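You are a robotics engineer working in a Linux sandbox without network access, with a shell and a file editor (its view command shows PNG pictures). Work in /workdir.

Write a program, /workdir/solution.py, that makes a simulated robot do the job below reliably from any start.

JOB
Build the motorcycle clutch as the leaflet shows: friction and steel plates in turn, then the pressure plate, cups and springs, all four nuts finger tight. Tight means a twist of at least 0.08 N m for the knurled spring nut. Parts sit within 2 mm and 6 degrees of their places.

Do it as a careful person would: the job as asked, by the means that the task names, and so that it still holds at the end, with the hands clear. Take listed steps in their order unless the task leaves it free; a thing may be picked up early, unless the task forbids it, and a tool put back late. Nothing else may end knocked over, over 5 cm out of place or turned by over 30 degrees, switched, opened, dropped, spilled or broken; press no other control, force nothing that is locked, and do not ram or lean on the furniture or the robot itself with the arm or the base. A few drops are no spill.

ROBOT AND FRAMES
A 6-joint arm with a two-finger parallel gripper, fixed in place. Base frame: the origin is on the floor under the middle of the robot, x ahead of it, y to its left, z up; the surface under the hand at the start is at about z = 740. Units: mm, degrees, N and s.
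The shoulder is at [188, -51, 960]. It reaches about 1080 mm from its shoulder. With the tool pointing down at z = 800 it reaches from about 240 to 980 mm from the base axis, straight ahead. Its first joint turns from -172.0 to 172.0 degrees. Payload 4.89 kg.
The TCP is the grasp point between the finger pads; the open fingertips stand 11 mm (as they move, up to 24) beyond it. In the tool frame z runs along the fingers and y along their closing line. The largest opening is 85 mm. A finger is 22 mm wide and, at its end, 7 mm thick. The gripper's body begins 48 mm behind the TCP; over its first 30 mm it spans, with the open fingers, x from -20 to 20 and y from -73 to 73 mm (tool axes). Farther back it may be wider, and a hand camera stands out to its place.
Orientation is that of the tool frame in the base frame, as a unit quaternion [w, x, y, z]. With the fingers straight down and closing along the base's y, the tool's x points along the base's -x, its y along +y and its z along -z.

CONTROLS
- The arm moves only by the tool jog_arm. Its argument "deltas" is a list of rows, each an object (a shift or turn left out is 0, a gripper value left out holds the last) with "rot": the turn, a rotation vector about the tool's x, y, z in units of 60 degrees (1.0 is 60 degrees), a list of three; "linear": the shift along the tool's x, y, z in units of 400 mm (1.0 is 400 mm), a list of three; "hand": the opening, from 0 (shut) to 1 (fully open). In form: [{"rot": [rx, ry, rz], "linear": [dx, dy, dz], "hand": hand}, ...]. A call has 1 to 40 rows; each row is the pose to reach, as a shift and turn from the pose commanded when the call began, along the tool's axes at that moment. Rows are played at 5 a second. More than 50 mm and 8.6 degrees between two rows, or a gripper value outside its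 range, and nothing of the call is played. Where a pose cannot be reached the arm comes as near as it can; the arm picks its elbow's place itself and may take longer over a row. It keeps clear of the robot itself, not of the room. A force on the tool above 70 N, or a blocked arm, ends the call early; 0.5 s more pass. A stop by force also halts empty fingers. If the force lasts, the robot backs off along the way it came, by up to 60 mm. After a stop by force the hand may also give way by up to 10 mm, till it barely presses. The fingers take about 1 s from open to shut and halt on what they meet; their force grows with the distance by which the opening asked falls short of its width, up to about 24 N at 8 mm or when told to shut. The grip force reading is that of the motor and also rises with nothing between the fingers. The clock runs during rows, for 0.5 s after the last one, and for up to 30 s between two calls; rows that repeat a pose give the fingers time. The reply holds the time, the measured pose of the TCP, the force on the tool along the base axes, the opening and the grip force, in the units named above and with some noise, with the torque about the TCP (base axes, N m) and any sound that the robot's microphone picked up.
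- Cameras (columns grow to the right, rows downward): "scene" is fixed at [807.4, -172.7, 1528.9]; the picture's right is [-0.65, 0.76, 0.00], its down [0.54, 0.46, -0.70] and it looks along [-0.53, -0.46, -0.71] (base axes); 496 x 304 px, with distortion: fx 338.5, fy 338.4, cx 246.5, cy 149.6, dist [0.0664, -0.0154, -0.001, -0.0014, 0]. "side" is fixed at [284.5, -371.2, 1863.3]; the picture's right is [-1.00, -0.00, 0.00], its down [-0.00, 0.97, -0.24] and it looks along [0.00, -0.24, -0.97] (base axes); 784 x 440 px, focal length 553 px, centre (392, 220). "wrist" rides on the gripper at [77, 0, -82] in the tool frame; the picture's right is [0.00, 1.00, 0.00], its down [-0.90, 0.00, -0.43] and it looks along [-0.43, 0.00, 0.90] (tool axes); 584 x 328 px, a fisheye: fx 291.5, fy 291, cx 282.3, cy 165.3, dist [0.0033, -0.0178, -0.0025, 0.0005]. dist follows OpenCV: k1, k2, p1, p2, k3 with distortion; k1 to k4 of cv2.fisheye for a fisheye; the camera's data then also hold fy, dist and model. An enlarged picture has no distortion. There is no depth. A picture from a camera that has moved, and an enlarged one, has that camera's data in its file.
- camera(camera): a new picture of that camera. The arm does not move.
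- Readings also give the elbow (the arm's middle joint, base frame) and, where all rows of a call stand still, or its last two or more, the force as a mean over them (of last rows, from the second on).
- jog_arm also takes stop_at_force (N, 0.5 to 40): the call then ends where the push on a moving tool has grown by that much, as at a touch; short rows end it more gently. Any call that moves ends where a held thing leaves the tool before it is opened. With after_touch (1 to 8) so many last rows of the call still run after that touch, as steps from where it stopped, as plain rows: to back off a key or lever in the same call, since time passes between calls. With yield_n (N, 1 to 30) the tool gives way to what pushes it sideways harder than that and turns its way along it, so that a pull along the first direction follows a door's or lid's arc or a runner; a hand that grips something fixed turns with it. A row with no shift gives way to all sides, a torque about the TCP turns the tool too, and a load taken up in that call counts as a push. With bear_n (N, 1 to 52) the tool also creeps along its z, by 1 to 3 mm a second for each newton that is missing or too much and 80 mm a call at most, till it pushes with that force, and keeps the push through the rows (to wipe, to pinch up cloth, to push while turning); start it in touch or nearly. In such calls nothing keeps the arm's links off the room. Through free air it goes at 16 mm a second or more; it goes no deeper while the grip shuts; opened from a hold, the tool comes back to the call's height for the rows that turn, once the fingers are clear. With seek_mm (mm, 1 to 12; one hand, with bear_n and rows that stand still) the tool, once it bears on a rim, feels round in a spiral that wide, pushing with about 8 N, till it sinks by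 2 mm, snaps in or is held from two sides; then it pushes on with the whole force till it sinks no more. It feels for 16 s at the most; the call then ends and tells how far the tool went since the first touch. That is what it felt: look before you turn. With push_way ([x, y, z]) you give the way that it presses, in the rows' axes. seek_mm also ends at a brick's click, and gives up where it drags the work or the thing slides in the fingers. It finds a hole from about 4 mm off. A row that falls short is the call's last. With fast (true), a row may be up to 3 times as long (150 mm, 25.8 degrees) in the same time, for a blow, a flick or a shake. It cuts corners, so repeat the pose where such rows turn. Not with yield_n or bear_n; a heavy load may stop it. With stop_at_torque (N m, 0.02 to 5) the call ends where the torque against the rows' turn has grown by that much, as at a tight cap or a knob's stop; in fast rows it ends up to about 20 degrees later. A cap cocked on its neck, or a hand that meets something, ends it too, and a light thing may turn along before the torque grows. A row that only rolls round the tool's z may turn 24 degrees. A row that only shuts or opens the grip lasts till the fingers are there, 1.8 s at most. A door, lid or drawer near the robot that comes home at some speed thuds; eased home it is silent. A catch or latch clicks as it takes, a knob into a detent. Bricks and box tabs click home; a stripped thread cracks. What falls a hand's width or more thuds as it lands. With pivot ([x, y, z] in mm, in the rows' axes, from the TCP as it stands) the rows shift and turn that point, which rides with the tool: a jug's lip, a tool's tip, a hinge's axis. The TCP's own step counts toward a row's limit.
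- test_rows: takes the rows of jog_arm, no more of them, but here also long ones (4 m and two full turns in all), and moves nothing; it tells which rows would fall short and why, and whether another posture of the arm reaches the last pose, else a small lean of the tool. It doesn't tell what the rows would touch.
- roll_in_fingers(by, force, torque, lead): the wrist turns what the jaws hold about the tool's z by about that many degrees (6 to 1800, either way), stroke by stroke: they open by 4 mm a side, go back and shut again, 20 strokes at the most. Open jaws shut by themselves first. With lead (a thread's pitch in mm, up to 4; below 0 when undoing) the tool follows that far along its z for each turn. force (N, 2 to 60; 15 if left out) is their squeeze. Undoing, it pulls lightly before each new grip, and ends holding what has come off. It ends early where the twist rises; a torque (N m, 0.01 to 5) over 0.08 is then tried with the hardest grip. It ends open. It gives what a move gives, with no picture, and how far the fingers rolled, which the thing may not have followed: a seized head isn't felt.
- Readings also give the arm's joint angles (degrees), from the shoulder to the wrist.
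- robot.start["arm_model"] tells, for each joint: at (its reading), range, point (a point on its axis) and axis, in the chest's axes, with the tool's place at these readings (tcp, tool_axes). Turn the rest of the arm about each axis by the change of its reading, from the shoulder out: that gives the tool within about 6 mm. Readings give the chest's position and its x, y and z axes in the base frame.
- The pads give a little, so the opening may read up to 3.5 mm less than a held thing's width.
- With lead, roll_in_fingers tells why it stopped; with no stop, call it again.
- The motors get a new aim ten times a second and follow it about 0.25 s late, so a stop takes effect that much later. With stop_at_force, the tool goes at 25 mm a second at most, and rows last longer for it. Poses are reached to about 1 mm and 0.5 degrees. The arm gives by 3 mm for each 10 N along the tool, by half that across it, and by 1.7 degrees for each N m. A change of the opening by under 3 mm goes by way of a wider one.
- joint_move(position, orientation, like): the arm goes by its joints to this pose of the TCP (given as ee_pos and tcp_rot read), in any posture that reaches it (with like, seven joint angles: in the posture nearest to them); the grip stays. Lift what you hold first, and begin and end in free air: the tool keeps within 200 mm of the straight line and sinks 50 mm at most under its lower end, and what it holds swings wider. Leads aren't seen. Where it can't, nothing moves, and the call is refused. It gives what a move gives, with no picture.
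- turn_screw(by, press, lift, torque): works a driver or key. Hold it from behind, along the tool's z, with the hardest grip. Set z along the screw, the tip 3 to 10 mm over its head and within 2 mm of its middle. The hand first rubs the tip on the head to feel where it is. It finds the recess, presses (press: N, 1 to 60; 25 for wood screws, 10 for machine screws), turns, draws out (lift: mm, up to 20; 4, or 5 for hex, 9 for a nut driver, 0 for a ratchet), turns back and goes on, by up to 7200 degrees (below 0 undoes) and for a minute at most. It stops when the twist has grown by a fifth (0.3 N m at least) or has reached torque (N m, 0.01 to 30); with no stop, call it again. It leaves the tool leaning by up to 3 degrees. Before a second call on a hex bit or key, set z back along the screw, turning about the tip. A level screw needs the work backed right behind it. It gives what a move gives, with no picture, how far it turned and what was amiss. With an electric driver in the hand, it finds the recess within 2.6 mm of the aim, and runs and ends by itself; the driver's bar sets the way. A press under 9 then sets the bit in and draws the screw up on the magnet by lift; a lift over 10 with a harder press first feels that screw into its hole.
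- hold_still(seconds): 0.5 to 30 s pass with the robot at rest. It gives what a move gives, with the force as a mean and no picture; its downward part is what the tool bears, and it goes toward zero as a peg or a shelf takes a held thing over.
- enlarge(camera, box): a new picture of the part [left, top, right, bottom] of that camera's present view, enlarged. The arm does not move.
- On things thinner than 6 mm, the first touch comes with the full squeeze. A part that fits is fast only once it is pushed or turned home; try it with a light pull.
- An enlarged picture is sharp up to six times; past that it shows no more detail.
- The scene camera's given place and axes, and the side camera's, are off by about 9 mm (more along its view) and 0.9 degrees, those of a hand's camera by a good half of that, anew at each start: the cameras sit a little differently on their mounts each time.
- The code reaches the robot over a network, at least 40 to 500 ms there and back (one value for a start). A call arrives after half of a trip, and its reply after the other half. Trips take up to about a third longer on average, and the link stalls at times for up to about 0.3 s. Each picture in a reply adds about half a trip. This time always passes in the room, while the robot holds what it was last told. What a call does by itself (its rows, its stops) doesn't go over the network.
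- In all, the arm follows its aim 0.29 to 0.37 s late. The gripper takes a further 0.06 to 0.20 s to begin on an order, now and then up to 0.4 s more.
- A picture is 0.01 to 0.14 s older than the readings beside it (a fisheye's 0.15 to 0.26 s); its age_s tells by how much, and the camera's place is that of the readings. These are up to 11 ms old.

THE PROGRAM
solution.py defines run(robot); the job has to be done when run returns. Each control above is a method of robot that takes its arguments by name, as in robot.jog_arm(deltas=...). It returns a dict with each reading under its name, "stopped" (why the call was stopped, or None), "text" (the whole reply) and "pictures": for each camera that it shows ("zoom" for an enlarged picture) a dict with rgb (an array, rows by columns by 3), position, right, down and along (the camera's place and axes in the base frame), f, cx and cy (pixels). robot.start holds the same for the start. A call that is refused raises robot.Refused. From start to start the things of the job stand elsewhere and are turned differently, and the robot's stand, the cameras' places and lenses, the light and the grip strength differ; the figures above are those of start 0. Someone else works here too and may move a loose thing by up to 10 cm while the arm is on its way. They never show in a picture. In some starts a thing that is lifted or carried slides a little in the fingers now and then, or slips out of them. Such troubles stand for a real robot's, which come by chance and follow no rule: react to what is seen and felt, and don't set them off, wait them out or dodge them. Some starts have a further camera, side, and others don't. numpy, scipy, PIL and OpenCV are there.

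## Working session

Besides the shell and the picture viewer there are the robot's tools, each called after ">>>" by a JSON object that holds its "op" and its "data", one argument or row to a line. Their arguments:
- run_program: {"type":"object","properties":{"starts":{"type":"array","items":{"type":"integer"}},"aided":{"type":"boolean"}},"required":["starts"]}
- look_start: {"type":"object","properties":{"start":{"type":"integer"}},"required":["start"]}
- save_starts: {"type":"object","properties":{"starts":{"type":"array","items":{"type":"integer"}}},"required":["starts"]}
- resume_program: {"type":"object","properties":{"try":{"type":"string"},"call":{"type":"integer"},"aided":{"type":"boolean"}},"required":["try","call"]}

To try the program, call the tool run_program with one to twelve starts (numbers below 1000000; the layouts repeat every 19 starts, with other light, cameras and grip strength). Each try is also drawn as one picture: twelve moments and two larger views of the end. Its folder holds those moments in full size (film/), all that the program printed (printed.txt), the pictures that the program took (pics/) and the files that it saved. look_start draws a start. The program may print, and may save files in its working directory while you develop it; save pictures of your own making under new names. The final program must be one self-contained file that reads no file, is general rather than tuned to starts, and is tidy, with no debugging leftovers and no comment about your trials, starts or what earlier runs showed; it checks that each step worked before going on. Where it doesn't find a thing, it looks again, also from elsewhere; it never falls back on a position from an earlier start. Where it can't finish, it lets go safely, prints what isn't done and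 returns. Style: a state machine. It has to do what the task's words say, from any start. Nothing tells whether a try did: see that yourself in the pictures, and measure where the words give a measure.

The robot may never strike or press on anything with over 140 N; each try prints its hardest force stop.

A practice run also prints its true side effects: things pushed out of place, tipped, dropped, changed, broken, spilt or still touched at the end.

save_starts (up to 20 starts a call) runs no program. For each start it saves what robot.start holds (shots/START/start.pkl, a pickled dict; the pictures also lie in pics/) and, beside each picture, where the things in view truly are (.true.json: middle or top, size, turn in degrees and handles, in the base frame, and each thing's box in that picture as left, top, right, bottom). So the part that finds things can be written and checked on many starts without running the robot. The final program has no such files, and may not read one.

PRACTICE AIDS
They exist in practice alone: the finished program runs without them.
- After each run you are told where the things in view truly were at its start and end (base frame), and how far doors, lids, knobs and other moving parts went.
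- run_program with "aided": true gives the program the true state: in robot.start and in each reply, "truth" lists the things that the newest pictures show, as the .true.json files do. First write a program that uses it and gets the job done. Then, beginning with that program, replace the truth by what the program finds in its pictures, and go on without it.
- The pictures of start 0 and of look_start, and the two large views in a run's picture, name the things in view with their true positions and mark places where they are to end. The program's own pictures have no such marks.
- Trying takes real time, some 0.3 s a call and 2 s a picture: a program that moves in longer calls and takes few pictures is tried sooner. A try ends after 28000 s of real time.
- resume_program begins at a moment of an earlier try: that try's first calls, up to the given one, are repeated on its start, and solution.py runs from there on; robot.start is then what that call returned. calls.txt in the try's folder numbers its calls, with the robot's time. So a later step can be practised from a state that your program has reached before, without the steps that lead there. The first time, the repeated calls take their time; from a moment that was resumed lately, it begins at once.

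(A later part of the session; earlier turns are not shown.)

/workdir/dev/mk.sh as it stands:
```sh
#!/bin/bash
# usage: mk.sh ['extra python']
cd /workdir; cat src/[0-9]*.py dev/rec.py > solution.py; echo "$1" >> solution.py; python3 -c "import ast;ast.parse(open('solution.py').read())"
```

```bash
cd /workdir; cat src/70_arm.py src/60_bench.py
```

```text
# ---------------------------------------------------------------- the arm

ROW_MM, ROW_DEGREES, ROWS_PER_CALL = 42.0, 8.0, 40
STIFFNESS = 3.3


def steps_between(a, b, row_mm=ROW_MM):
    """How many rows the way from a to b takes."""
    return max(np.linalg.norm(b[:3, 3] - a[:3, 3]) / row_mm,
               np.linalg.norm(turn_vector(a[:3, :3].T @ b[:3, :3])) / ROW_DEGREES)


def straight(a, b, row_mm=ROW_MM):
    count = max(1, int(np.ceil(steps_between(a, b, row_mm))))
    return [between(a, b, k / count) for k in range(1, count + 1)]


def travel_cost(a, b):
    """Roughly the rows needed between poses given as arm coordinates."""
    return np.linalg.norm((a - b) / [3.0, ROW_MM, ROW_MM, ROW_DEGREES, ROW_DEGREES, ROW_DEGREES], axis=-1)


def through(stations):
    """Poses, one for each row, on straight lines through the given arm coordinates."""
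    legs = [np.linspace(a, b, 2 + int(4 * travel_cost(a, b)))[1:] for a, b in zip(stations, stations[1:])]
    frames = frames_from(np.vstack([stations[0]] + legs))
    shift = np.linalg.norm(np.diff(frames[:, :3, 3], axis=0), axis=1)
    cosine = (np.einsum('nij,nij->n', frames[:-1, :3, :3], frames[1:, :3, :3]) - 1) / 2
    turned = np.degrees(np.arccos(np.clip(cosine, -1, 1)))
    rows = np.r_[0, np.cumsum(np.maximum(shift / ROW_MM, turned / ROW_DEGREES))]
    ends = np.cumsum([0] + [len(leg) for leg in legs])
    marks = np.concatenate([np.linspace(rows[a], rows[b], 1 + int(np.ceil(rows[b] - rows[a] - 1e-3)))[1:]
                            for a, b in zip(ends, ends[1:])])
    coordinates = np.vstack([stations[0]] + legs)
    return frames_from(np.stack([np.interp(np.r_[0, marks], rows, column) for column in coordinates.T], 1))


def plan_route(start, goal, room):
    """Rows from start to goal within the arm's reach; `room` tells each pose's room to spare."""
    a, b = arm_coordinates([start, goal])
    random = np.random.default_rng(0)
    plans = [np.array([a, b])]
    for out, pitch, rise, first, last in [(0, 0, rise, 0, 1) for rise in (0, 30, 70, 120, 190)] + list(
            random.uniform([-100, -35, 0, -0.4, 0.6], [280, 10, 190, 0.4, 1.4], (600, 5))):
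        stations = a + (b - a) * np.clip([0, first, random.uniform(first, last), last, 1], 0, 1)[:, None]
        stations[2] += [0, out, 0, pitch, 0, 0]
        stations[1:4, 2] = np.maximum(stations[1:4, 2], min(a[2], b[2]) + rise)
        plans.append(stations)
    least_reach = min(0.0, reach_margin([start, goal]).min() - 1.5)
    least_room = min(0.0, room(np.array([start, goal])).min() - 1.5)
    for stations in sorted(plans, key=lambda plan: travel_cost(plan[1:], plan[:-1]).sum()):
        frames = through(stations)
        if reach_margin(frames).min() >= least_reach and room(frames).min() >= least_room:
            return list(frames[1:]) or [goal]
    return None


class Arm:
    """The robot's controls in terms of poses in the base frame."""

    def __init__(self, robot):
        self.robot = robot
        self._read(robot.start)
        self.aim, self.opening = self.tool, min(self.width, MAX_OPENING)
        self.lens = robot.start['pictures']['wrist']
        self.mounts = [inverse(self.tool) @ camera_frame(self.lens)]
        self.mount_error, self.tint = np.eye(4), np.ones(3)

    def _read(self, reply):
        w, x, y, z = reply['tcp_rot']
        self.tool = pose(reply['ee_pos'], Rotation.from_quat([x, y, z, w]).as_matrix())
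        self.width = reply['grip_width']
        self.force = np.array(reply['contact_force'], float)
        self.reply = reply

    @property
    def mount(self):
        """The hand camera's given pose in the tool frame."""
        mounts = np.array(self.mounts)
        return pose(np.median(mounts[:, :3, 3], 0), Rotation.from_matrix(mounts[:, :3, :3]).mean().as_matrix())

    def _call(self, control, **arguments):
        try:
            self._read(control(**arguments))
        except self.robot.Refused as refusal:
            self._read(self.robot.hold_still(seconds=0.5))
            self.aim = self.tool
            raise Trouble(f'the robot refused a move: {refusal}')

    def play(self, frames, opening=None, **options):
        """Plays the poses as rows; False if something ended them early."""
        self.opening = self.opening if opening is None else float(np.clip(opening, 0, MAX_OPENING))
        frames = list(frames)
        while frames:
            rows, back = [], inverse(self.aim)
            for frame in frames[:ROWS_PER_CALL]:
                step = back @ frame
                rotation = turn_vector(step[:3, :3])
                if np.linalg.norm(rotation) > 165:
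                    break
                rows.append({'linear': (step[:3, 3] / 400).tolist(), 'rot': (rotation / 60).tolist(),
                             'hand': self.opening / MAX_OPENING})
            self._call(self.robot.jog_arm, deltas=rows, **options)
            self.aim, frames = frames[len(rows) - 1], frames[len(rows):]
            if self.reply['stopped'] or 'out of reach' in self.reply['text']:
                self.aim = self.tool
                return False
        return True

    def move(self, goal, opening=None, rest=0, row_mm=ROW_MM, **options):
        return self.play(straight(self.aim, goal, row_mm) + [goal] * rest, opening, **options)

    def settle(self, goal, tolerance, least=0, point=(0.0, 0.0, 0.0), degrees=0.6):
        """Brings a point that rides with the tool close to where the goal has it.

        The arm stops a little differently each time, so it comes again and again,
        `least` times or more, and aims off by its mean error.
        """
        point, errors = pose(point), []
        for attempt in range(30):
            errors.append(step_between(self.aim @ point, self.tool @ point))
            miss = step_between(goal @ point, self.tool @ point)
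            size = max(np.hypot(*miss[:2]) / tolerance, abs(miss[2]) / 0.8, np.linalg.norm(miss[3:]) / degrees)
            if attempt >= least and size < 1 + attempt / 25:
                return
            aim = nudged(goal @ point, -np.mean(errors, 0)) @ inverse(point)
            if not self.play([shifted(aim, 2 * UP), aim, aim]):
                raise Trouble('the arm cannot settle')

    def sink(self, depth, slack, row_mm=1.5):
        """Goes straight down; where something holds the tool up, it feels for a way past.

        True if it came within `slack` of that depth.
        """
        line, end = self.aim, self.tool[2, 3] - depth
        for attempt in range(7):
            goal = shifted(line, (attempt > 0) * 0.6 * heading(137.0 * attempt) - depth * UP)
            top = shifted(goal, (self.aim[2, 3] + (attempt > 0) - goal[2, 3]) * UP)
            self.play([top] + straight(top, goal, row_mm) + [goal], stop_at_force=5)
            if self.tool[2, 3] < end + slack:
                return True
        return False

    def ease(self):
        """Rises till the tool no longer presses down."""
        for _ in range(3):
            if self.force[2] < 2:
                return
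            self.move(shifted(self.aim, self.force[2] / STIFFNESS * UP), rest=2)

    def set_fingers(self, opening):
        self.play([self.aim] * 3, opening)

    def rub(self, shifts):
        """Comes down on what is just below, and makes these shifts while pressing on it lightly."""
        self.play([self.aim] * 8 + [shifted(self.aim, shift) for shift in shifts], bear_n=4)
        self.aim = self.tool

    def roll(self, by, force, torque, lead):
        self._call(self.robot.roll_in_fingers, by=by, force=force, torque=torque, lead=lead)
        self.aim, self.opening = self.tool, self.width

    def picture(self, point, radius):
        """An enlarged hand-camera view of the ball of that radius round a point."""
        local = apply(inverse(self.tool @ self.mount @ self.mount_error), point)
        height, width = self.lens['rgb'].shape[:2]
        half = np.clip(self.lens['f'] * np.arctan2(radius, np.linalg.norm(local)), 30, height / 2)
        middle = np.clip(lens_project(self.lens, local), half, [width - half, height - half])
        aside = np.sqrt(max(self.lens['f'] ** 2 - (abs(middle[1] - self.lens['cy']) + half) ** 2, half ** 2)) - half
        middle[0] = np.clip(middle[0], self.lens['cx'] - aside, self.lens['cx'] + aside)
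        box = [int(round(value)) for value in (*(middle - half), *(middle + half))]
        picture = self.robot.enlarge(camera='wrist', box=box)['pictures']['zoom']
        self.mounts = self.mounts[-14:] + [inverse(self.tool) @ camera_frame(picture)]
        return View(picture, self.mount_error, camera_frame(picture) @ inverse(self.mount),
                    self.width, self.tint)

    def viewpoints(self, point, distance, rotations, above=11.0, aside=0.0):
        """Tool poses with these axes from which the hand camera sees the point so many degrees off its axis."""
        seen_at = apply(self.mount @ self.mount_error, distance * turn([above, aside, 0])[:, 2])
        return np.array([pose(point - rotation @ seen_at, rotation) for rotation in rotations])


# ---------------------------------------------------------------- the bench and what is in the way

LEAFLET_SLOPE, LEAFLET_HEIGHT = 62.0, 280.0
PLAIN, MAY_HIDE, ALIKE = 0, 1, 2


def basket_shell():
    ticks = np.linspace(-BASE_HALF, BASE_HALF, 51)
    base = np.array([(x, y, BASE_Z) for x in ticks for y in ticks if np.hypot(x, y) > GEAR_R - 2])
    bolts = copies(ring_points(0, 7, BASE_Z + 6) + [88, 0, 0], 4, 45)
    studs = copies(tube_points(3.0, WALL_Z, STUD_Z) + [STUD_CIRCLE, 0, 0], 4, 45)
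    return np.vstack([base, bolts, studs, tube_points(GEAR_R, 15, GEAR_Z, 4.0), ring_points(72, GEAR_R, GEAR_Z, 3.0),
                      tube_points(WALL_OUT, 34, WALL_Z, 5.0), ring_points(WALL_IN, WALL_OUT, WALL_Z),
                      ring_points(HUB_IN, SPLINE_R, HUB_Z, 3.3)])


class Bench:
    """What is known of the bench. Its frame is the basket's, with y toward the robot."""

    def __init__(self, basket):
        self.shell = basket_shell()
        self.corners = box_corners(hand_boxes(MAX_OPENING, 0))
        self.loose, self.seated, self.gone, self.vacated, self.barren = [], [], [], [], []
        self.rails = np.zeros((0, 3))
        self.place_basket(basket)

    def place_basket(self, basket):
        facing = bearing(basket[:3, 3]) + 90
        self.frame = pose(basket[:3, 3], rot_z(facing + wrap(yaw_of(basket) - facing, 90)))
        self.z = self.frame[2, 3]
        self.leaflet, self.leaflet_half = self.frame @ pose([0, -120, 0]), 420.0

    def at(self, x, y, z=0.0):
        return apply(self.frame, [x, y, z])

    def leaflet_gap(self, points):
        x, y, z = np.moveaxis(apply(inverse(self.leaflet), points), -1, 0)
        c, s, _ = heading(LEAFLET_SLOPE)
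        return np.max([y * s + z * c, abs(x) - self.leaflet_half, z - LEAFLET_HEIGHT], 0)

    def open_at(self, point):
        """Whether a loose part can stand at this point of the bench."""
        return span(point, self.frame[:3, 3]) > GEAR_R and self.leaflet_gap([point[0], point[1], self.z]) > 0

    def untried(self, point):
        """Whether no close look at this point has been in vain."""
        return all(np.linalg.norm(point - other) > 10 for other in self.barren)

    def off_seat(self, point):
        """Whether a plate with its middle here is out of the pack."""
        return span(point, self.frame[:3, 3]) > 4 and self.leaflet_gap(point) > 0

    def room(self, frames, load=()):
        """Per tool pose, how far the hand and its load stay above all that may stand on the bench."""
        points = placed(frames, np.vstack([self.corners, np.reshape(load, (-1, 3))]))
        distance = np.linalg.norm(points[..., :2] - self.frame[:2, 3], axis=-1)
        highest = max([part.middle[2] + part.kind.radius * np.sin(np.radians(tilt_of(part.frame)))
                       for part in self.loose], default=0.0)
        ceiling = np.maximum(self.z + np.clip(160 - 0.6 * distance, 50, 96), highest + 22)
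        return np.minimum(points[..., 2] - ceiling, self.leaflet_gap(points) - 12).min(1)

    def raised(self, frame, load=()):
        """The tool pose, lifted till it is free to travel."""
        lifted = np.array([shifted(frame, rise * UP) for rise in range(0, 160, 3)])
        room = self.room(lifted, load)
        return lifted[np.argmax(np.minimum(room, 0.5))]

    def obstacles(self, near, reach, without=None):
        parts = [part for part in self.loose + self.seated if part is not without]
        points = np.vstack([apply(self.frame, self.shell), self.rails] + [part.shell for part in parts])
        distance = np.linalg.norm(points[:, :2] - near[:2], axis=1)
        return points[distance < reach + np.maximum(0, points[:, 2] - near[2])]

    def gap(self, frame, boxes, points):
        """The least distance between the hand and these points or the leaflet."""
        local = apply(inverse(frame), points)
        local[:, 1] = abs(local[:, 1])
        least = self.leaflet_gap(apply(frame, box_corners(boxes))).min() - 4
        for low, high in boxes:
            beyond = np.maximum(low - local, local - high)
            close = beyond[beyond.max(1) < 8]
            if len(close):
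                least = min(least, np.where(close.max(1) > 0, np.linalg.norm(np.maximum(close, 0), axis=1),
                                            close.max(1)).min())
        return min(least, 8.0)

    def hides(self, eye, points):
        """The share of the points that the basket hides from the eye."""
        rays = points[:, None] + (eye - points)[:, None] * np.linspace(0.01, 0.4, 30)[:, None]
        return float(self.within_clutch(rays, WALL_Z).any(1).mean())

    def within_clutch(self, points, top, skin=0.0):
        """Which points lie inside the gear, or inside the basket below that height."""
        x, y, z = np.moveaxis(apply(inverse(self.frame), points), -1, 0)
        r, z = np.hypot(x, y) + skin, z + skin
        return (r < WALL_OUT) & (z < top) | (r < GEAR_R) & (z < GEAR_Z)

    def scenery(self, sought):
        """The known things as convex bodies, from back to front, each marked for a search for that part."""
        metal = ALIKE if sought.kind is CUP else MAY_HIDE
        bodies = [(tube_points(9, BASE_Z, BASE_Z + 7, 4) + 88 * heading(yaw), metal) for yaw in range(45, 360, 90)]
        bodies += [(tube_points(GEAR_R + 2, 13, GEAR_Z + 1, 15), metal), (tube_points(WALL_OUT + 2, 25, WALL_Z + 1, 15), metal)]
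        if any(part.kind is PRESSURE for part in self.seated):
            bodies += [(ring_points(61, 61, LID_Z, 8), PLAIN), (tube_points(11.5, LID_Z, LID_Z + 12, 4), metal)]
            bodies += [(points + stud, metal) for stud in STUDS for points in (ring_points(12, 12, LID_Z, 4), tube_points(3.6, LID_Z, STUD_Z, 4))]
        bodies = [(apply(self.frame, points), mark) for points, mark in bodies]
        for part in sorted(self.loose + self.seated, key=lambda part: part.kind is sought.kind):
            if part is not sought and isinstance(part.kind, Round):
                for hull in part.kind.hulls:
                    points = apply(part.frame, hull * [1.08, 1.08, 1])
                    if part in self.seated:
                        points[:, 2] = np.maximum(points[:, 2], self.z + LID_Z)
                    bodies.append((points, ALIKE if part.kind is sought.kind else MAY_HIDE))
        return bodies

    def note(self, view, found, spot, reach):
        """Takes in what a view shows, and forgets what it shows to be gone."""
        for part in list(self.loose):
            again = next((new for new in found if same_place(new, part)), None)
            if self.is_fallen(part):
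                found = [new for new in found if new is not again]
            elif again is not None:
                if self.clarity(again) > 0.7 * self.clarity(part) or again.kind is not part.kind and again.score > part.score:
                    part.kind, part.frame, part.view, part.score = again.kind, again.frame, view, again.score
                part.last_seen = view
                found.remove(again)
            elif (span(part.middle, spot) < reach and view.sees(part.shell[::25]).all()
                  and self.hides(view.origin, part.shell[::25]) < 0.2 and not self.covering(part)
                  and sweep(view, part.kind, part.frame, np.zeros((1, 3)), 2.0)[0] < 0.1):
                self.forget(part)
        knobs = [part for part in self.loose + found if part.kind is PRESSURE]
        self.loose = [part for part in self.loose + found if not isinstance(part.kind, Round)
                      or all(span(part.middle, knob.middle) > 16 for knob in knobs)]

    def is_fallen(self, part):
        """Whether it is a small part that is not known to stand upright on the bench."""
        return isinstance(part.kind, Round) and (part.doubtful or tilt_of(part.frame) > 3
                                                 or part.frame[2, 3] > self.z + MAT_Z + 1.5)

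    def forget(self, part):
        self.loose.remove(part)
        if not part.doubtful:
            self.gone.append(part)

    def has_room_for(self, part):
        """Whether a plate can be where it seems: not inside the basket, nor where another one is."""
        inside = self.within_clutch(part.shell, FLOOR_Z, 3.0)
        return inside.mean() < 0.03 and not any(same_place(part, other) and abs(part.middle[2] - other.middle[2]) < 12
                                                for other in self.loose)

    @staticmethod
    def clarity(part):
        return part.score * part.view.pixels_per_mm(part.middle) if part.view else 0.0

    def covering(self, part):
        """The loose parts that lie on this one."""
        if isinstance(part.kind, Round):
            return []
        own = part.shell
        return [other for other in self.loose if other is not part
                and span(other.middle, part.middle) < other.kind.radius + part.kind.radius
                and self.lies_on(other, own)]

    @staticmethod
    def lies_on(other, points):
        theirs = other.shell
        distance, nearest = cKDTree(points[:, :2]).query(theirs[:, :2], distance_upper_bound=2.0)
        over = np.isfinite(distance)
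        return over.sum() > 2 and np.median(theirs[over, 2] - points[nearest[over], 2]) > 0.5
```

```bash
cd /workdir; python3 - <<'E'
import re
p='src/80_job.py'; s=open(p).read().split('\n')
for i,l in enumerate(s):
    if re.match(r"\s*print\(('   |\{k)", l): s[i]=l+'  # DEV'
open(p,'w').write('\n'.join(s))
E
grep -n "print(" src/*.py | cut -c1-170; grep -v "fit see_held\|fit pick\|release" runs/024_start28/log.txt | cut -c1-200 | sed -n 60,260p
```

```text
src/62_fallen.py:131:    print('   stance', kind.name, desc(inverse(bench.frame) @ part.frame), 'low %.1f' % (lowest(kind, part.frame) - bench.z))
src/80_job.py:33:                print(f'{state.__name__}: {trouble}')
src/80_job.py:37:        print('not done: ' + ', '.join(kind.name for kind in undone) if undone else 'the clutch is built')
src/80_job.py:115:            print('   strays', [apply(inverse(bench.frame), p).round() for p in self.strays])  # DEV
src/80_job.py:118:        print('   fallen', [(desc(inverse(bench.frame) @ part.frame), round(part.score, 2)) for part in found[:4]])  # DEV
src/80_job.py:157:        print('   calibrated', len(views), misfit, desc(basket))  # DEV
src/80_job.py:189:            print(f'a {kind.name} is nowhere to be found')
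src/80_job.py:249:        print('   examined %.2f %.2f' % (filled, outlined))  # DEV
src/80_job.py:371:        print('   lowered', down, self.arm.tool[:3, 3] - self.over_place(height)[:3, 3], self.arm.force)  # DEV
src/80_job.py:407:        print('   release', step_between(self.release @ self.held, self.arm.tool @ self.held))  # DEV
src/80_job.py:422:            print({k: v for k, v in self.arm.reply.items() if k not in ('text', 'pictures', 'truth') and k[:5] not in 'joint chest elbow tcp_r'})  # DEV
src/80_job.py:434:        print('   sits', kind.name, desc(offset), 'a%.2f c%.2f' % (agreement, model.colour(view, frame)))  # DEV
src/80_job.py:452:            print('   caught', desc(inverse(bench.frame) @ caught.frame), caught.score)  # DEV
[c221 t506] carry 
[c224 t512] set_aside lean 1 to (-190.3 -7.3 12.8 y133.0 t0.8)
   lowered True [-0.62 -0.    0.18] [-0.4 -1.   0.6]
[c233 t526] inspect #5 steel plate (-189.7 161.4 12.3 y2.0 t0.2)
[c236 t530] pick lean 0 sq 1 open 28.4 low 0
[c241 t543] carry 
[c244 t549] insert 
[c262 t578] check 
   sits steel plate (-0.5 0.3 0.1 y-0.4 t0.2) a0.96 c1.00
[c265 t581] inspect #6 friction plate (376.8 193.1 9.5 y4.1 t6.1)
[c267 t585] pick lean 6 sq 1 open 31.7 low 0
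[c272 t598] carry 
[c275 t605] insert 
[c286 t622] check 
   sits friction plate (-0.3 0.2 0.3 y0.3 t0.1) a0.89 c1.00
[c289 t626] inspect #7 pressure plate (-190.3 -7.3 12.8 y133.0 t0.8)
[c291 t629] pick lean 0 sq 1 open 30.7 low 0
[c297 t645] carry 
[c300 t651] insert 
   lowered True [ 0.51 -0.22  0.48] [ 0.3  0.3 -1. ]
[c321 t684] check 
   sits pressure plate (-0.1 0.1 0.1 y0.0 t0.1) a1.00 c1.00
[c324 t687] inspect #8 cup (-3.8 120.2 0.1 y0.1 t0.0)
[c326 t690] pick lean 0 sq 1 open 38.0 low 0
[c331 t703] carry 
[c334 t709] insert 
   lowered True [-0.09 -0.44  0.07] [-0.6  0.8 -0.1]
[c348 t732] check 
   sits cup (0.1 -0.4 0.8 y-0.0 t0.1) a0.80 c1.00
[c351 t736] inspect #9 cup (67.0 112.2 0.0 y0.1 t0.1)
[c353 t739] pick lean 0 sq 1 open 38.0 low 0
[c358 t752] carry 
[c361 t759] insert 
   lowered True [ 0.26 -0.29 -0.27] [-0.4  1.   0.3]
[c381 t792] check 
   sits cup (-0.3 0.2 0.5 y-0.0 t0.1) a0.80 c0.94
[c384 t796] inspect #10 cup (27.4 170.9 0.1 y0.1 t0.1)
[c386 t799] pick lean 0 sq 1 open 38.0 low 0
[c391 t813] carry 
[c394 t820] insert 
   lowered True [-0.05 -0.28  1.05] [0.2 0.  0.6]
[c420 t863] check 
   sits cup (0.2 0.1 0.7 y0.0 t0.1) a0.82 c1.00
[c423 t867] inspect #11 cup (211.6 262.4 0.0 y0.1 t0.1)
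[c425 t871] pick lean 0 sq 1 open 38.0 low 0
[c430 t885] carry 
DROP #11 cup at [ -0. -32.  86.]
insert: slipped (forced)
[c436 t898] recover 
[c436 t898] search 
   sits cup (-1.5 -0.0 -3.6 y0.0 t0.3) a0.37 c0.43
   strays [array([  1., -36.,  70.]), array([ 22., -22.,  82.])]
[c438 t900] search 
[c438 t900] examine cup [  1. -36.  70.]
   stance cup (1.7 -31.4 59.9 y6.4 t1.0) low 59.8
   examined 0.71 0.83
[c445 t917] pick lean 10 sq 0 open 34.0 low 0
[c453 t950] carry 
[c456 t957] set_aside lean 10 to (-0.0 145.0 0.1 y0.5 t0.3)
   lowered True [0.52 0.12 0.62] [0.5 0.1 1.2]
[c459 t964] inspect #11 cup (-0.0 145.0 0.1 y0.5 t0.3)
[c462 t968] examine cup [  0. 145.  10.]
   stance cup (0.6 145.1 0.6 y-18.9 t0.7) low 0.5
   examined 0.88 0.83
[c468 t980] pick lean 0 sq 1 open 38.0 low 0
[c474 t994] carry 
[c477 t1001] insert 
   lowered True [ 0.94  0.27 -0.88] [ 0.7 -0.4 -0.2]
[c508 t1050] check 
   sits cup (0.1 0.5 0.6 y0.0 t0.1) a0.80 c0.97
[c511 t1054] inspect #12 spring (-74.1 84.1 0.1 y0.1 t0.1)
[c513 t1057] pick lean 0 sq 1 open 27.6 low 0
[c518 t1072] carry 
[c521 t1077] insert 
   lowered True [0.03 0.04 0.08] [-0.8 -0.7 -0.6]
[c542 t1112] check 
   sits spring (-0.2 0.5 1.1 y0.0 t0.1) a0.74 c1.00
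[c545 t1115] inspect #13 spring (-76.7 124.2 -0.0 y0.1 t0.0)
[c547 t1118] pick lean 0 sq 1 open 27.6 low 0
pick: the fingers hold 0.0 mm, not a spring
[c552 t1130] recover 
[c553 t1133] inspect #13 spring (98.1 -123.7 0.1 y0.1 t0.0)
[c556 t1138] pick lean 10 sq 0 open 27.6 low 0
[c562 t1152] carry 
[c565 t1158] set_aside lean 10 to (275.1 100.0 3.3 y25.0 t0.3)
   lowered True [0.45 0.86 0.31] [-0.5  0.6  3. ]
[c571 t1170] inspect #13 spring (275.1 100.0 3.3 y25.0 t0.3)
[c574 t1174] examine spring [275. 100.  18.]
   stance spring (275.8 100.5 2.3 y7.1 t1.5) low 2.3
   examined 0.74 0.75
[c580 t1186] pick lean 0 sq 1 open 27.6 low 0
[c585 t1198] carry 
[c588 t1204] insert 
   lowered True [-0.16  0.08 -0.04] [ 0.  -0.7 -0.1]
[c600 t1224] check 
   sits spring (-0.1 0.4 -0.6 y-0.0 t0.1) a0.70 c1.00
[c603 t1227] inspect #14 spring (-77.0 124.2 -0.1 y0.1 t0.4)
[c605 t1230] inspect #14 spring (22.2 136.9 0.1 y0.1 t0.1)
[c607 t1236] examine spring [ 22. 137.  15.]
   stance spring (21.7 136.6 -1.4 y-6.0 t1.0) low -1.3
   examined 0.75 0.70
[c614 t1256] pick lean 0 sq 1 open 27.6 low 0
[c620 t1272] carry 
[c623 t1278] insert 
   lowered True [ 1.38 -0.15 -0.3 ] [0.3 0.5 0. ]
[c636 t1299] check 
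   sits spring (-0.5 0.2 1.7 y-0.0 t0.1) a0.64 c1.00
[c639 t1302] inspect #15 spring (-289.8 260.0 0.1 y0.1 t0.0)
[c641 t1306] pick lean 0 sq 1 open 27.6 low 0
[c647 t1321] carry 
DROP #15 spring at [-2. 33. 86.]
insert: slipped (forced)
[c653 t1334] recover 
[c653 t1334] search 
   sits spring (-0.2 -0.1 1.0 y0.0 t0.1) a0.38 c0.00
   strays [array([-22., -22.,  82.])]
[c655 t1336] search 
[c655 t1336] examine spring [-22. -22.  82.]
   stance spring (-24.1 -24.7 47.2 y3.4 t9.9) low 46.1
   examined -0.02 0.15
[c661 t1350] search 
   sits spring (0.1 1.5 -1.9 y-0.0 t0.4) a0.36 c0.00
   strays [array([-2., 38., 70.]), array([-22., -22.,  82.])]
[c663 t1355] search 
[c663 t1355] examine spring [-2. 38. 70.]
   stance spring (-2.3 32.9 59.0 y-4.1 t2.4) low 58.9
   examined 0.72 0.61
[c669 t1367] pick lean 0 sq 1 open 27.6 low 0
[c674 t1380] carry 
[c677 t1385] insert 
   lowered True [-0.56 -0.89  0.19] [ 0.6  0.6 -1.1]
[c690 t1407] check 
   sits spring (0.3 0.9 -0.5 y-0.0 t0.2) a0.72 c1.00
[c693 t1410] inspect #16 nut (59.5 232.9 0.0 y0.1 t0.0)
[c695 t1414] examine nut [ 59. 233.   6.]
   stance nut (59.0 233.2 0.5 y0.9 t1.5) low 0.2
   examined 1.70 0.77
FLIP
[c701 t1427] pick lean 55 sq 0 open 30.4 low 0
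[c706 t1442] carry 
[c709 t1449] set_aside lean 20 to (270.5 103.8 17.5 y110.2 t105.0)
   lowered True [ 0.38  1.48 -0.72] [ 0.2 -1.1  1.5]
[c712 t1455] inspect #16 nut (270.5 103.8 17.5 y110.2 t105.0)
[c715 t1459] examine nut [275. 100.  16.]
   stance nut (270.6 108.7 12.9 y-0.8 t87.4) low 3.8
   examined 1.14 0.62
[c721 t1472] pick lean 10 sq 0 open 30.4 low 0
[c727 t1492] carry 
[c730 t1499] set_aside lean 50 to (271.9 100.0 10.6 y39.1 t30.3)
   lowered True [ 0.11  0.84 -0.19] [-0.3  0.7 -0.6]
[c733 t1506] inspect #16 nut (271.9 100.0 10.6 y39.1 t30.3)
[c736 t1510] examine nut [275. 100.  16.]
   stance nut (269.8 100.7 3.8 y4.5 t1.3) low 3.6
   examined 1.38 0.67
[c742 t1522] pick lean 0 sq 1 open 30.4 low 0
[c748 t1536] carry 
[c751 t1543] insert 
   lowered True [-0.07  0.09 -3.82] [ 0.6 -0.7 -0.1]
[c758 t1553] turn_over 
[c758 t1553] carry 
[c761 t1559] set_aside lean 0 to (20.0 145.0 12.2 y-134.0 t179.7)
   lowered True [0.84 0.81 0.12] [-0.3  0.1  1.1]
[c764 t1567] inspect #16 nut (20.0 145.0 12.2 y-134.0 t179.7)
[c767 t1572] examine nut [ 20. 145.   6.]
   stance nut (21.0 146.3 12.1 y-18.1 t177.6) low -0.4
   examined 1.54 0.63
[c773 t1588] pick lean 55 sq 0 open 30.4 low 0
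[c778 t1603] carry 
[c781 t1610] set_aside lean 28 to (269.3 177.9 19.2 y-110.4 t97.1)
   lowered True [ 0.72  0.89 -0.55] [ 0.7 -2.  -0.3]
[c784 t1617] inspect #16 nut (269.3 177.9 19.2 y-110.4 t97.1)
[c787 t1622] examine nut [275. 180.  18.]
   stance nut (268.8 178.5 14.0 y-16.4 t92.0) low 4.5
   examined 1.03 0.55
[c793 t1634] pick lean 35 sq 0 open 30.4 low 0
[c797 t1646] carry 
[c800 t1652] set_aside lean 20 to (271.5 180.0 8.3 y-20.9 t35.0)
   lowered True [0.44 0.5  0.8 ] [-0.5  1.   1.7]
[c803 t1659] inspect #16 nut (271.5 180.0 8.3 y-20.9 t35.0)
[c806 t1663] examine nut [275. 180.  13.]
   stance nut (269.8 181.0 4.1 y-5.8 t1.8) low 3.8
   examined 1.35 0.77
[c812 t1675] pick lean 0 sq 1 open 30.4 low 0
[c820 t1693] carry 
[c823 t1699] insert 
   lowered True [-0.05 -0.02  0.03] [0.  0.2 0.2]
[c830 t1709] tighten 
{'stopped': None, 'time_s': 1774.9, 'ee_pos': [376.9, -717.9, 847.7], 'contact_force': [-0.8, -1.6, -0.2], 'mean force': [0.04, 0.22, -0.11], 'ft_torque': [-0.02, -0.02, -0.01], 'grip_width': 28.6, 'g
{'stopped': None, 'time_s': 1837.2, 'ee_pos': [376.7, -717.6, 846.2], 'contact_force': [0.1, 0.3, 0.6], 'mean force': [-0.07, -0.08, -0.23], 'ft_torque': [0.01, 0.03, 0.02], 'grip_width': 28.6, 'grip_
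{'stopped': 'the twist at the wrist rose to the torque asked for', 'time_s': 1862.1, 'ee_pos': [376.7, -717.7, 846.3], 'contact_force': [0.0, -0.1, 0.4], 'mean force': [-0.09, 0.12, -0.14], 'ft_torque
[c833 t1862] check 
   sits nut (0.1 -0.3 -0.4 y-0.0 t0.1) a0.87 c0.04
[c836 t1865] inspect #17 nut (-69.8 188.2 0.5 y0.1 t0.1)
[c838 t1868] pick lean 0 sq 1 open 30.4 low 0
[c844 t1882] carry 
[c847 t1888] insert 
   lowered True [ 0.08 -0.45  0.46] [ 0.5 -0.9  0.4]
[c854 t1898] tighten 
{'stopped': None, 'time_s': 1963.8, 'ee_pos': [333.1, -718.7, 846.8], 'contact_force': [0.3, -0.3, -0.5], 'mean force': [0.01, -0.21, 0.0], 'ft_torque': [-0.02, 0.0, -0.06], 'grip_width': 28.5, 'grip_
{'stopped': None, 'time_s': 2026.9, 'ee_pos': [332.8, -717.6, 845.8], 'contact_force': [1.0, -0.2, 0.5], 'mean force': [-0.08, -0.11, 0.08], 'ft_torque': [0.0, -0.02, 0.02], 'grip_width': 28.5, 'grip_
{'stopped': 'the twist at the wrist rose to the torque asked for', 'time_s': 2061.9, 'ee_pos': [332.8, -717.7, 845.4], 'contact_force': [-0.9, -0.1, -0.3], 'mean force': [0.02, 0.04, -0.11], 'ft_torqu
```

```bash
cd /workdir; sed -i "131s/$/  # DEV/" src/62_fallen.py; cd dev; ./mk.sh ""; cat > fin.sh <<'E'
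#!/bin/bash
cd /workdir; cat src/[0-9]*.py | grep -v "# DEV$" > solution.py; python3 -c "import ast;ast.parse(open('solution.py').read())"; wc solution.py
E
chmod +x fin.sh
```

```text
(no output)
```

>>> {"op": "run_program", "data": {
  "starts": [29,30,31,32,33,34,35,36]
}}

```text
start 29: the program ran to its end; ended at 1929 s after 803 calls; force stops 0; side effects: none; picture: runs/025_start29/film.png
truly, at the start (base frame, mm): friction plate middle [495.0, -527.0, 755.0], turned -180.0 degrees; steel clutch plate middle [115.0, -527.0, 754.0], turned -177.0 degrees; friction plate middle [495.0, -697.0, 755.0], turned 176.0 degrees; steel clutch plate middle [115.0, -697.0, 754.0], turned 178.0 degrees; friction plate middle [665.0, -527.0, 755.0], turned -175.0 degrees; steel clutch plate middle [-54.0, -526.0, 754.0], turned -179.0 degrees; friction plate middle [665.0, -697.0, 755.0], turned 177.0 degrees; pressure plate middle [-112.0, -546.0, 766.0], turned 58.0 degrees; spring cup middle [276.0, -588.0, 750.0], turned -145.0 degrees; clutch spring middle [388.0, -643.0, 755.0], turned -110.0 degrees; spring cup middle [326.0, -561.0, 750.0], turned -95.0 degrees; clutch spring middle [314.0, -492.0, 755.0], turned -144.0 degrees; spring cup middle [224.0, -451.0, 750.0], turned -26.0 degrees; clutch spring middle [228.0, -582.0, 755.0], turned 154.0 degrees; spring cup middle [212.0, -649.0, 750.0], turned 25.0 degrees; clutch spring middle [388.0, -515.0, 755.0], turned 69.0 degrees
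truly, at the end (base frame, mm): friction plate middle [305.0, -691.0, 780.0], turned 180.0 degrees; steel clutch plate middle [305.0, -690.0, 784.0], turned 180.0 degrees; friction plate middle [305.0, -690.0, 774.0], turned -180.0 degrees; steel clutch plate middle [305.0, -690.0, 777.0], turned -180.0 degrees; friction plate middle [305.0, -690.0, 793.0], turned 180.0 degrees; steel clutch plate middle [305.0, -690.0, 790.0], turned 180.0 degrees; friction plate middle [305.0, -689.0, 787.0], turned 180.0 degrees; pressure plate middle [306.0, -690.0, 806.0], turned 90.0 degrees; spring cup middle [284.0, -668.0, 791.0], turned -139.0 degrees; clutch spring middle [329.0, -668.0, 798.0], turned -111.0 degrees; spring cup middle [328.0, -668.0, 791.0], turned -99.0 degrees; clutch spring middle [284.0, -712.0, 798.0], turned -129.0 degrees; spring cup middle [284.0, -712.0, 791.0], turned -8.0 degrees; clutch spring middle [284.0, -668.0, 798.0], turned 140.0 degrees; spring cup middle [328.0, -712.0, 791.0], turned 25.0 degrees; clutch spring middle [328.0, -711.0, 798.0], turned 8.0 degrees
c424 check: the cup does not sit in its place
c803 the clutch is built
c803 END t1929 seated 20 cpu 161 wall 1284

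start 30: the program ran to its end; ended at 1881 s after 691 calls; force stops 0; side effects: none; picture: runs/025_start30/film.png
truly, at the start (base frame, mm): friction plate middle [445.0, -577.0, 755.0], turned -180.0 degrees; steel clutch plate middle [65.0, -577.0, 754.0], turned -177.0 degrees; friction plate middle [445.0, -747.0, 755.0], turned 176.0 degrees; steel clutch plate middle [65.0, -747.0, 754.0], turned 178.0 degrees; friction plate middle [615.0, -577.0, 755.0], turned -175.0 degrees; steel clutch plate middle [-105.0, -577.0, 754.0], turned -179.0 degrees; friction plate middle [615.0, -747.0, 755.0], turned 177.0 degrees; pressure plate middle [-174.0, -770.0, 760.0], turned -39.0 degrees; spring cup middle [217.0, -648.0, 750.0], turned 171.0 degrees; clutch spring middle [358.0, -480.0, 755.0], turned 11.0 degrees; spring cup middle [144.0, -847.0, 750.0], turned 142.0 degrees; clutch spring middle [498.0, -478.0, 755.0], turned -84.0 degrees; spring cup middle [308.0, -583.0, 750.0], turned -153.0 degrees; clutch spring middle [322.0, -628.0, 755.0], turned -33.0 degrees; spring cup middle [224.0, -581.0, 750.0], turned 63.0 degrees; clutch spring middle [139.0, -480.0, 755.0], turned -141.0 degrees
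truly, at the end (base frame, mm): friction plate middle [255.0, -741.0, 780.0], turned -180.0 degrees; steel clutch plate middle [255.0, -741.0, 784.0], turned -180.0 degrees; friction plate middle [255.0, -741.0, 774.0], turned -180.0 degrees; steel clutch plate middle [254.0, -740.0, 777.0], turned 180.0 degrees; friction plate middle [255.0, -740.0, 793.0], turned -180.0 degrees; steel clutch plate middle [255.0, -740.0, 790.0], turned 180.0 degrees; friction plate middle [256.0, -740.0, 787.0], turned -180.0 degrees; pressure plate middle [255.0, -740.0, 806.0], turned 0.0 degrees; spring cup middle [233.0, -717.0, 791.0], turned 174.0 degrees; clutch spring middle [233.0, -717.0, 798.0], turned 26.0 degrees; spring cup middle [233.0, -762.0, 791.0], turned 144.0 degrees; clutch spring middle [278.0, -762.0, 798.0], turned -89.0 degrees; spring cup middle [278.0, -718.0, 791.0], turned 180.0 degrees; clutch spring middle [277.0, -718.0, 798.0], turned -42.0 degrees; spring cup middle [278.0, -762.0, 791.0], turned 53.0 degrees; clutch spring middle [233.0, -761.0, 798.0], turned -163.0 degrees
c584 pick: the nut is not where it was
c691 the clutch is built
c691 END t1880 seated 20 cpu 145 wall 1212

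start 31: the program ran to its end; ended at 2405 s after 932 calls; force stops 0; side effects: none; picture: runs/025_start31/film.png
truly, at the start (base frame, mm): friction plate middle [495.0, -577.0, 755.0], turned 180.0 degrees; steel clutch plate middle [115.0, -577.0, 754.0], turned -177.0 degrees; friction plate middle [495.0, -747.0, 755.0], turned 176.0 degrees; steel clutch plate middle [115.0, -747.0, 754.0], turned 178.0 degrees; friction plate middle [681.0, -580.0, 755.0], turned -177.0 degrees; steel clutch plate middle [-45.0, -583.0, 754.0], turned 178.0 degrees; friction plate middle [665.0, -747.0, 755.0], turned 177.0 degrees; pressure plate middle [162.0, -818.0, 762.0], turned 139.0 degrees; spring cup middle [281.0, -639.0, 750.0], turned 56.0 degrees; clutch spring middle [299.0, -568.0, 755.0], turned 129.0 degrees; spring cup middle [332.0, -631.0, 750.0], turned 162.0 degrees; clutch spring middle [222.0, -681.0, 755.0], turned -144.0 degrees; spring cup middle [364.0, -491.0, 750.0], turned 159.0 degrees; clutch spring middle [380.0, -646.0, 755.0], turned -94.0 degrees; spring cup middle [216.0, -526.0, 750.0], turned -130.0 degrees; clutch spring middle [212.0, -606.0, 755.0], turned 96.0 degrees
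truly, at the end (base frame, mm): friction plate middle [305.0, -741.0, 780.0], turned 180.0 degrees; steel clutch plate middle [305.0, -740.0, 777.0], turned -180.0 degrees; friction plate middle [305.0, -741.0, 774.0], turned 180.0 degrees; steel clutch plate middle [305.0, -740.0, 784.0], turned -179.0 degrees; friction plate middle [305.0, -740.0, 793.0], turned 180.0 degrees; steel clutch plate middle [305.0, -740.0, 790.0], turned -180.0 degrees; friction plate middle [305.0, -740.0, 787.0], turned -180.0 degrees; pressure plate middle [305.0, -740.0, 806.0], turned 90.0 degrees; spring cup middle [282.0, -718.0, 791.0], turned 73.0 degrees; clutch spring middle [327.0, -761.0, 798.0], turned 131.0 degrees; spring cup middle [327.0, -718.0, 791.0], turned 161.0 degrees; clutch spring middle [282.0, -719.0, 798.0], turned -138.0 degrees; spring cup middle [283.0, -762.0, 791.0], turned 143.0 degrees; clutch spring middle [327.0, -718.0, 798.0], turned -125.0 degrees; spring cup middle [327.0, -762.0, 791.0], turned -133.0 degrees; clutch spring middle [283.0, -762.0, 798.0], turned 153.0 degrees
c542 carry: stopped in row 2: the held thing left the tool; the commanded pose is now the measured one
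c872 pick: the nut is not where it was
c932 the clutch is built
c932 END t2405 seated 20 cpu 232 wall 1541

start 32: the program ran to its end; ended at 1615 s after 593 calls; force stops 0; side effects: none; picture: runs/025_start32/film.png
truly, at the start (base frame, mm): friction plate middle [617.0, -128.0, 755.0], turned -135.0 degrees; steel clutch plate middle [348.0, -397.0, 754.0], turned -132.0 degrees; friction plate middle [737.0, -249.0, 755.0], turned -139.0 degrees; steel clutch plate middle [468.0, -517.0, 754.0], turned -137.0 degrees; friction plate middle [741.0, 19.0, 753.0], turned -136.0 degrees; steel clutch plate middle [234.0, -510.0, 754.0], turned -136.0 degrees; friction plate middle [857.0, -128.0, 755.0], turned -138.0 degrees; pressure plate middle [349.0, -638.0, 764.0], turned -161.0 degrees; spring cup middle [510.0, -343.0, 750.0], turned 120.0 degrees; clutch spring middle [443.0, -216.0, 755.0], turned -137.0 degrees; spring cup middle [458.0, -316.0, 750.0], turned -128.0 degrees; clutch spring middle [516.0, -262.0, 755.0], turned 174.0 degrees; spring cup middle [522.0, -183.0, 750.0], turned 43.0 degrees; clutch spring middle [356.0, -262.0, 755.0], turned -56.0 degrees; spring cup middle [665.0, -464.0, 750.0], turned -71.0 degrees; clutch spring middle [470.0, -156.0, 755.0], turned -10.0 degrees
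truly, at the end (base frame, mm): friction plate middle [598.0, -378.0, 780.0], turned -135.0 degrees; steel clutch plate middle [597.0, -378.0, 784.0], turned -135.0 degrees; friction plate middle [597.0, -378.0, 774.0], turned -135.0 degrees; steel clutch plate middle [598.0, -378.0, 777.0], turned -135.0 degrees; friction plate middle [597.0, -378.0, 793.0], turned 135.0 degrees; steel clutch plate middle [598.0, -378.0, 790.0], turned -135.0 degrees; friction plate middle [598.0, -378.0, 787.0], turned 135.0 degrees; pressure plate middle [598.0, -378.0, 806.0], turned -135.0 degrees; spring cup middle [567.0, -377.0, 791.0], turned 110.0 degrees; clutch spring middle [598.0, -409.0, 798.0], turned -150.0 degrees; spring cup middle [629.0, -378.0, 791.0], turned -116.0 degrees; clutch spring middle [598.0, -347.0, 798.0], turned -180.0 degrees; spring cup middle [598.0, -347.0, 791.0], turned 25.0 degrees; clutch spring middle [567.0, -377.0, 798.0], turned -48.0 degrees; spring cup middle [598.0, -409.0, 791.0], turned -69.0 degrees; clutch spring middle [630.0, -378.0, 798.0], turned 31.0 degrees
c593 the clutch is built
c593 END t1615 seated 20 cpu 137 wall 1098

start 33: the program ran to its end; ended at 1959 s after 813 calls; force stops 0; side effects: none; picture: runs/025_start33/film.png
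truly, at the start (base frame, mm): friction plate middle [495.0, -477.0, 755.0], turned 180.0 degrees; steel clutch plate middle [115.0, -477.0, 754.0], turned -177.0 degrees; friction plate middle [495.0, -647.0, 755.0], turned 176.0 degrees; steel clutch plate middle [115.0, -647.0, 754.0], turned 178.0 degrees; friction plate middle [688.0, -473.0, 755.0], turned -171.0 degrees; steel clutch plate middle [-55.0, -477.0, 754.0], turned -179.0 degrees; friction plate middle [665.0, -647.0, 755.0], turned 177.0 degrees; pressure plate middle [108.0, -504.0, 766.0], turned 158.0 degrees; spring cup middle [263.0, -760.0, 750.0], turned -46.0 degrees; clutch spring middle [386.0, -416.0, 755.0], turned 106.0 degrees; spring cup middle [232.0, -428.0, 750.0], turned 65.0 degrees; clutch spring middle [393.0, -520.0, 755.0], turned 4.0 degrees; spring cup middle [380.0, -738.0, 750.0], turned -34.0 degrees; clutch spring middle [338.0, -388.0, 755.0], turned 64.0 degrees; spring cup middle [256.0, -511.0, 750.0], turned -138.0 degrees; clutch spring middle [384.0, -478.0, 755.0], turned 70.0 degrees
truly, at the end (base frame, mm): friction plate middle [305.0, -641.0, 780.0], turned 180.0 degrees; steel clutch plate middle [305.0, -640.0, 784.0], turned -180.0 degrees; friction plate middle [305.0, -640.0, 774.0], turned -180.0 degrees; steel clutch plate middle [305.0, -641.0, 777.0], turned 180.0 degrees; friction plate middle [304.0, -640.0, 793.0], turned 135.0 degrees; steel clutch plate middle [305.0, -640.0, 790.0], turned 180.0 degrees; friction plate middle [305.0, -639.0, 787.0], turned -180.0 degrees; pressure plate middle [304.0, -640.0, 806.0], turned 90.0 degrees; spring cup middle [282.0, -662.0, 791.0], turned -37.0 degrees; clutch spring middle [325.0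, -663.0, 798.0], turned 35.0 degrees; spring cup middle [326.0, -663.0, 791.0], turned 69.0 degrees; clutch spring middle [281.0, -662.0, 798.0], turned -5.0 degrees; spring cup middle [325.0, -618.0, 791.0], turned 9.0 degrees; clutch spring middle [282.0, -619.0, 798.0], turned 67.0 degrees; spring cup middle [282.0, -619.0, 791.0], turned -143.0 degrees; clutch spring middle [325.0, -618.0, 798.0], turned 18.0 degrees
c813 the clutch is built
c813 END t1958 seated 20 cpu 158 wall 1318

start 34: the program ran to its end; ended at 1670 s after 674 calls; force stops 0; side effects: none; picture: runs/025_start34/film.png
truly, at the start (base frame, mm): friction plate middle [395.0, -577.0, 755.0], turned 180.0 degrees; steel clutch plate middle [15.0, -577.0, 754.0], turned -177.0 degrees; friction plate middle [395.0, -747.0, 755.0], turned 176.0 degrees; steel clutch plate middle [15.0, -747.0, 754.0], turned 178.0 degrees; friction plate middle [581.0, -581.0, 755.0], turned -176.0 degrees; steel clutch plate middle [-156.0, -576.0, 754.0], turned -178.0 degrees; friction plate middle [565.0, -747.0, 755.0], turned 177.0 degrees; pressure plate middle [-149.0, -659.0, 766.0], turned -97.0 degrees; spring cup middle [144.0, -650.0, 750.0], turned 149.0 degrees; clutch spring middle [152.0, -841.0, 755.0], turned -118.0 degrees; spring cup middle [211.0, -638.0, 750.0], turned -87.0 degrees; clutch spring middle [280.0, -642.0, 755.0], turned 139.0 degrees; spring cup middle [282.0, -827.0, 750.0], turned -119.0 degrees; clutch spring middle [112.0, -743.0, 755.0], turned -55.0 degrees; spring cup middle [190.0, -502.0, 750.0], turned -166.0 degrees; clutch spring middle [211.0, -840.0, 755.0], turned 66.0 degrees
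truly, at the end (base frame, mm): friction plate middle [205.0, -740.0, 780.0], turned 180.0 degrees; steel clutch plate middle [205.0, -740.0, 784.0], turned 180.0 degrees; friction plate middle [205.0, -740.0, 774.0], turned -180.0 degrees; steel clutch plate middle [205.0, -740.0, 777.0], turned 180.0 degrees; friction plate middle [205.0, -740.0, 793.0], turned -180.0 degrees; steel clutch plate middle [205.0, -740.0, 790.0], turned -180.0 degrees; friction plate middle [205.0, -740.0, 787.0], turned -180.0 degrees; pressure plate middle [205.0, -740.0, 806.0], turned 0.0 degrees; spring cup middle [183.0, -718.0, 791.0], turned 149.0 degrees; clutch spring middle [183.0, -718.0, 798.0], turned -112.0 degrees; spring cup middle [227.0, -718.0, 791.0], turned -106.0 degrees; clutch spring middle [227.0, -718.0, 798.0], turned 127.0 degrees; spring cup middle [226.0, -761.0, 791.0], turned -117.0 degrees; clutch spring middle [184.0, -762.0, 798.0], turned -41.0 degrees; spring cup middle [183.0, -762.0, 791.0], turned 176.0 degrees; clutch spring middle [227.0, -761.0, 798.0], turned 93.0 degrees
c674 the clutch is built
c674 END t1669 seated 20 cpu 138 wall 1147

start 35: the program ran to its end; ended at 1683 s after 590 calls; force stops 0; side effects: none; picture: runs/025_start35/film.png
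truly, at the start (base frame, mm): friction plate middle [477.0, 545.0, 755.0], turned -90.0 degrees; steel clutch plate middle [477.0, 165.0, 754.0], turned -87.0 degrees; friction plate middle [647.0, 545.0, 755.0], turned -94.0 degrees; steel clutch plate middle [647.0, 165.0, 754.0], turned -92.0 degrees; friction plate middle [477.0, 735.0, 755.0], turned -87.0 degrees; steel clutch plate middle [476.0, 11.0, 754.0], turned -88.0 degrees; friction plate middle [647.0, 715.0, 755.0], turned -93.0 degrees; pressure plate middle [725.0, 94.0, 760.0], turned 163.0 degrees; spring cup middle [435.0, 338.0, 750.0], turned 22.0 degrees; clutch spring middle [724.0, 409.0, 755.0], turned -63.0 degrees; spring cup middle [443.0, 416.0, 750.0], turned 88.0 degrees; clutch spring middle [757.0, 319.0, 755.0], turned -87.0 degrees; spring cup middle [547.0, 334.0, 750.0], turned -171.0 degrees; clutch spring middle [715.0, 447.0, 755.0], turned 7.0 degrees; spring cup middle [473.0, 285.0, 750.0], turned -87.0 degrees; clutch spring middle [544.0, 280.0, 755.0], turned -165.0 degrees
truly, at the end (base frame, mm): friction plate middle [639.0, 355.0, 780.0], turned -90.0 degrees; steel clutch plate middle [640.0, 355.0, 777.0], turned -89.0 degrees; friction plate middle [640.0, 355.0, 774.0], turned -90.0 degrees; steel clutch plate middle [640.0, 356.0, 784.0], turned -90.0 degrees; friction plate middle [640.0, 355.0, 793.0], turned -90.0 degrees; steel clutch plate middle [639.0, 355.0, 790.0], turned -90.0 degrees; friction plate middle [639.0, 355.0, 787.0], turned -90.0 degrees; pressure plate middle [640.0, 355.0, 806.0], turned 180.0 degrees; spring cup middle [618.0, 377.0, 791.0], turned -3.0 degrees; clutch spring middle [662.0, 378.0, 798.0], turned -58.0 degrees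; spring cup middle [662.0, 333.0, 791.0], turned 64.0 degrees; clutch spring middle [661.0, 332.0, 798.0], turned -136.0 degrees; spring cup middle [618.0, 333.0, 791.0], turned -174.0 degrees; clutch spring middle [618.0, 377.0, 798.0], turned 48.0 degrees; spring cup middle [662.0, 377.0, 791.0], turned -91.0 degrees; clutch spring middle [618.0, 332.0, 798.0], turned -159.0 degrees
c590 the clutch is built
c590 END t1682 seated 20 cpu 133 wall 1118

start 36: the program ran to its end; ended at 2030 s after 785 calls; force stops 0; side effects: none; picture: runs/025_start36/film.png
truly, at the start (base frame, mm): friction plate middle [345.0, -577.0, 755.0], turned 180.0 degrees; steel clutch plate middle [-36.0, -578.0, 754.0], turned -177.0 degrees; friction plate middle [345.0, -747.0, 755.0], turned 176.0 degrees; steel clutch plate middle [-35.0, -747.0, 754.0], turned 178.0 degrees; friction plate middle [533.0, -585.0, 755.0], turned -179.0 degrees; steel clutch plate middle [-205.0, -577.0, 754.0], turned -179.0 degrees; friction plate middle [515.0, -747.0, 755.0], turned 177.0 degrees; pressure plate middle [-61.0, -615.0, 766.0], turned 14.0 degrees; spring cup middle [61.0, -780.0, 750.0], turned 2.0 degrees; clutch spring middle [245.0, -753.0, 755.0], turned 7.0 degrees; spring cup middle [199.0, -626.0, 750.0], turned -107.0 degrees; clutch spring middle [225.0, -846.0, 755.0], turned -138.0 degrees; spring cup middle [84.0, -616.0, 750.0], turned 6.0 degrees; clutch spring middle [66.0, -572.0, 755.0], turned 149.0 degrees; spring cup middle [84.0, -515.0, 750.0], turned -120.0 degrees; clutch spring middle [69.0, -828.0, 755.0], turned 141.0 degrees
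truly, at the end (base frame, mm): friction plate middle [155.0, -740.0, 780.0], turned -180.0 degrees; steel clutch plate middle [155.0, -740.0, 784.0], turned -180.0 degrees; friction plate middle [155.0, -740.0, 774.0], turned -180.0 degrees; steel clutch plate middle [155.0, -740.0, 777.0], turned 180.0 degrees; friction plate middle [155.0, -740.0, 793.0], turned 180.0 degrees; steel clutch plate middle [155.0, -740.0, 790.0], turned -180.0 degrees; friction plate middle [155.0, -740.0, 787.0], turned -180.0 degrees; pressure plate middle [155.0, -741.0, 806.0], turned 90.0 degrees; spring cup middle [132.0, -719.0, 791.0], turned -21.0 degrees; clutch spring middle [177.0, -718.0, 798.0], turned 5.0 degrees; spring cup middle [177.0, -719.0, 791.0], turned -115.0 degrees; clutch spring middle [177.0, -764.0, 798.0], turned 111.0 degrees; spring cup middle [133.0, -763.0, 791.0], turned 2.0 degrees; clutch spring middle [133.0, -719.0, 798.0], turned 159.0 degrees; spring cup middle [177.0, -763.0, 791.0], turned -108.0 degrees; clutch spring middle [132.0, -764.0, 798.0], turned 175.0 degrees
c785 the clutch is built
c785 END t2029 seated 20 cpu 161 wall 1364
```

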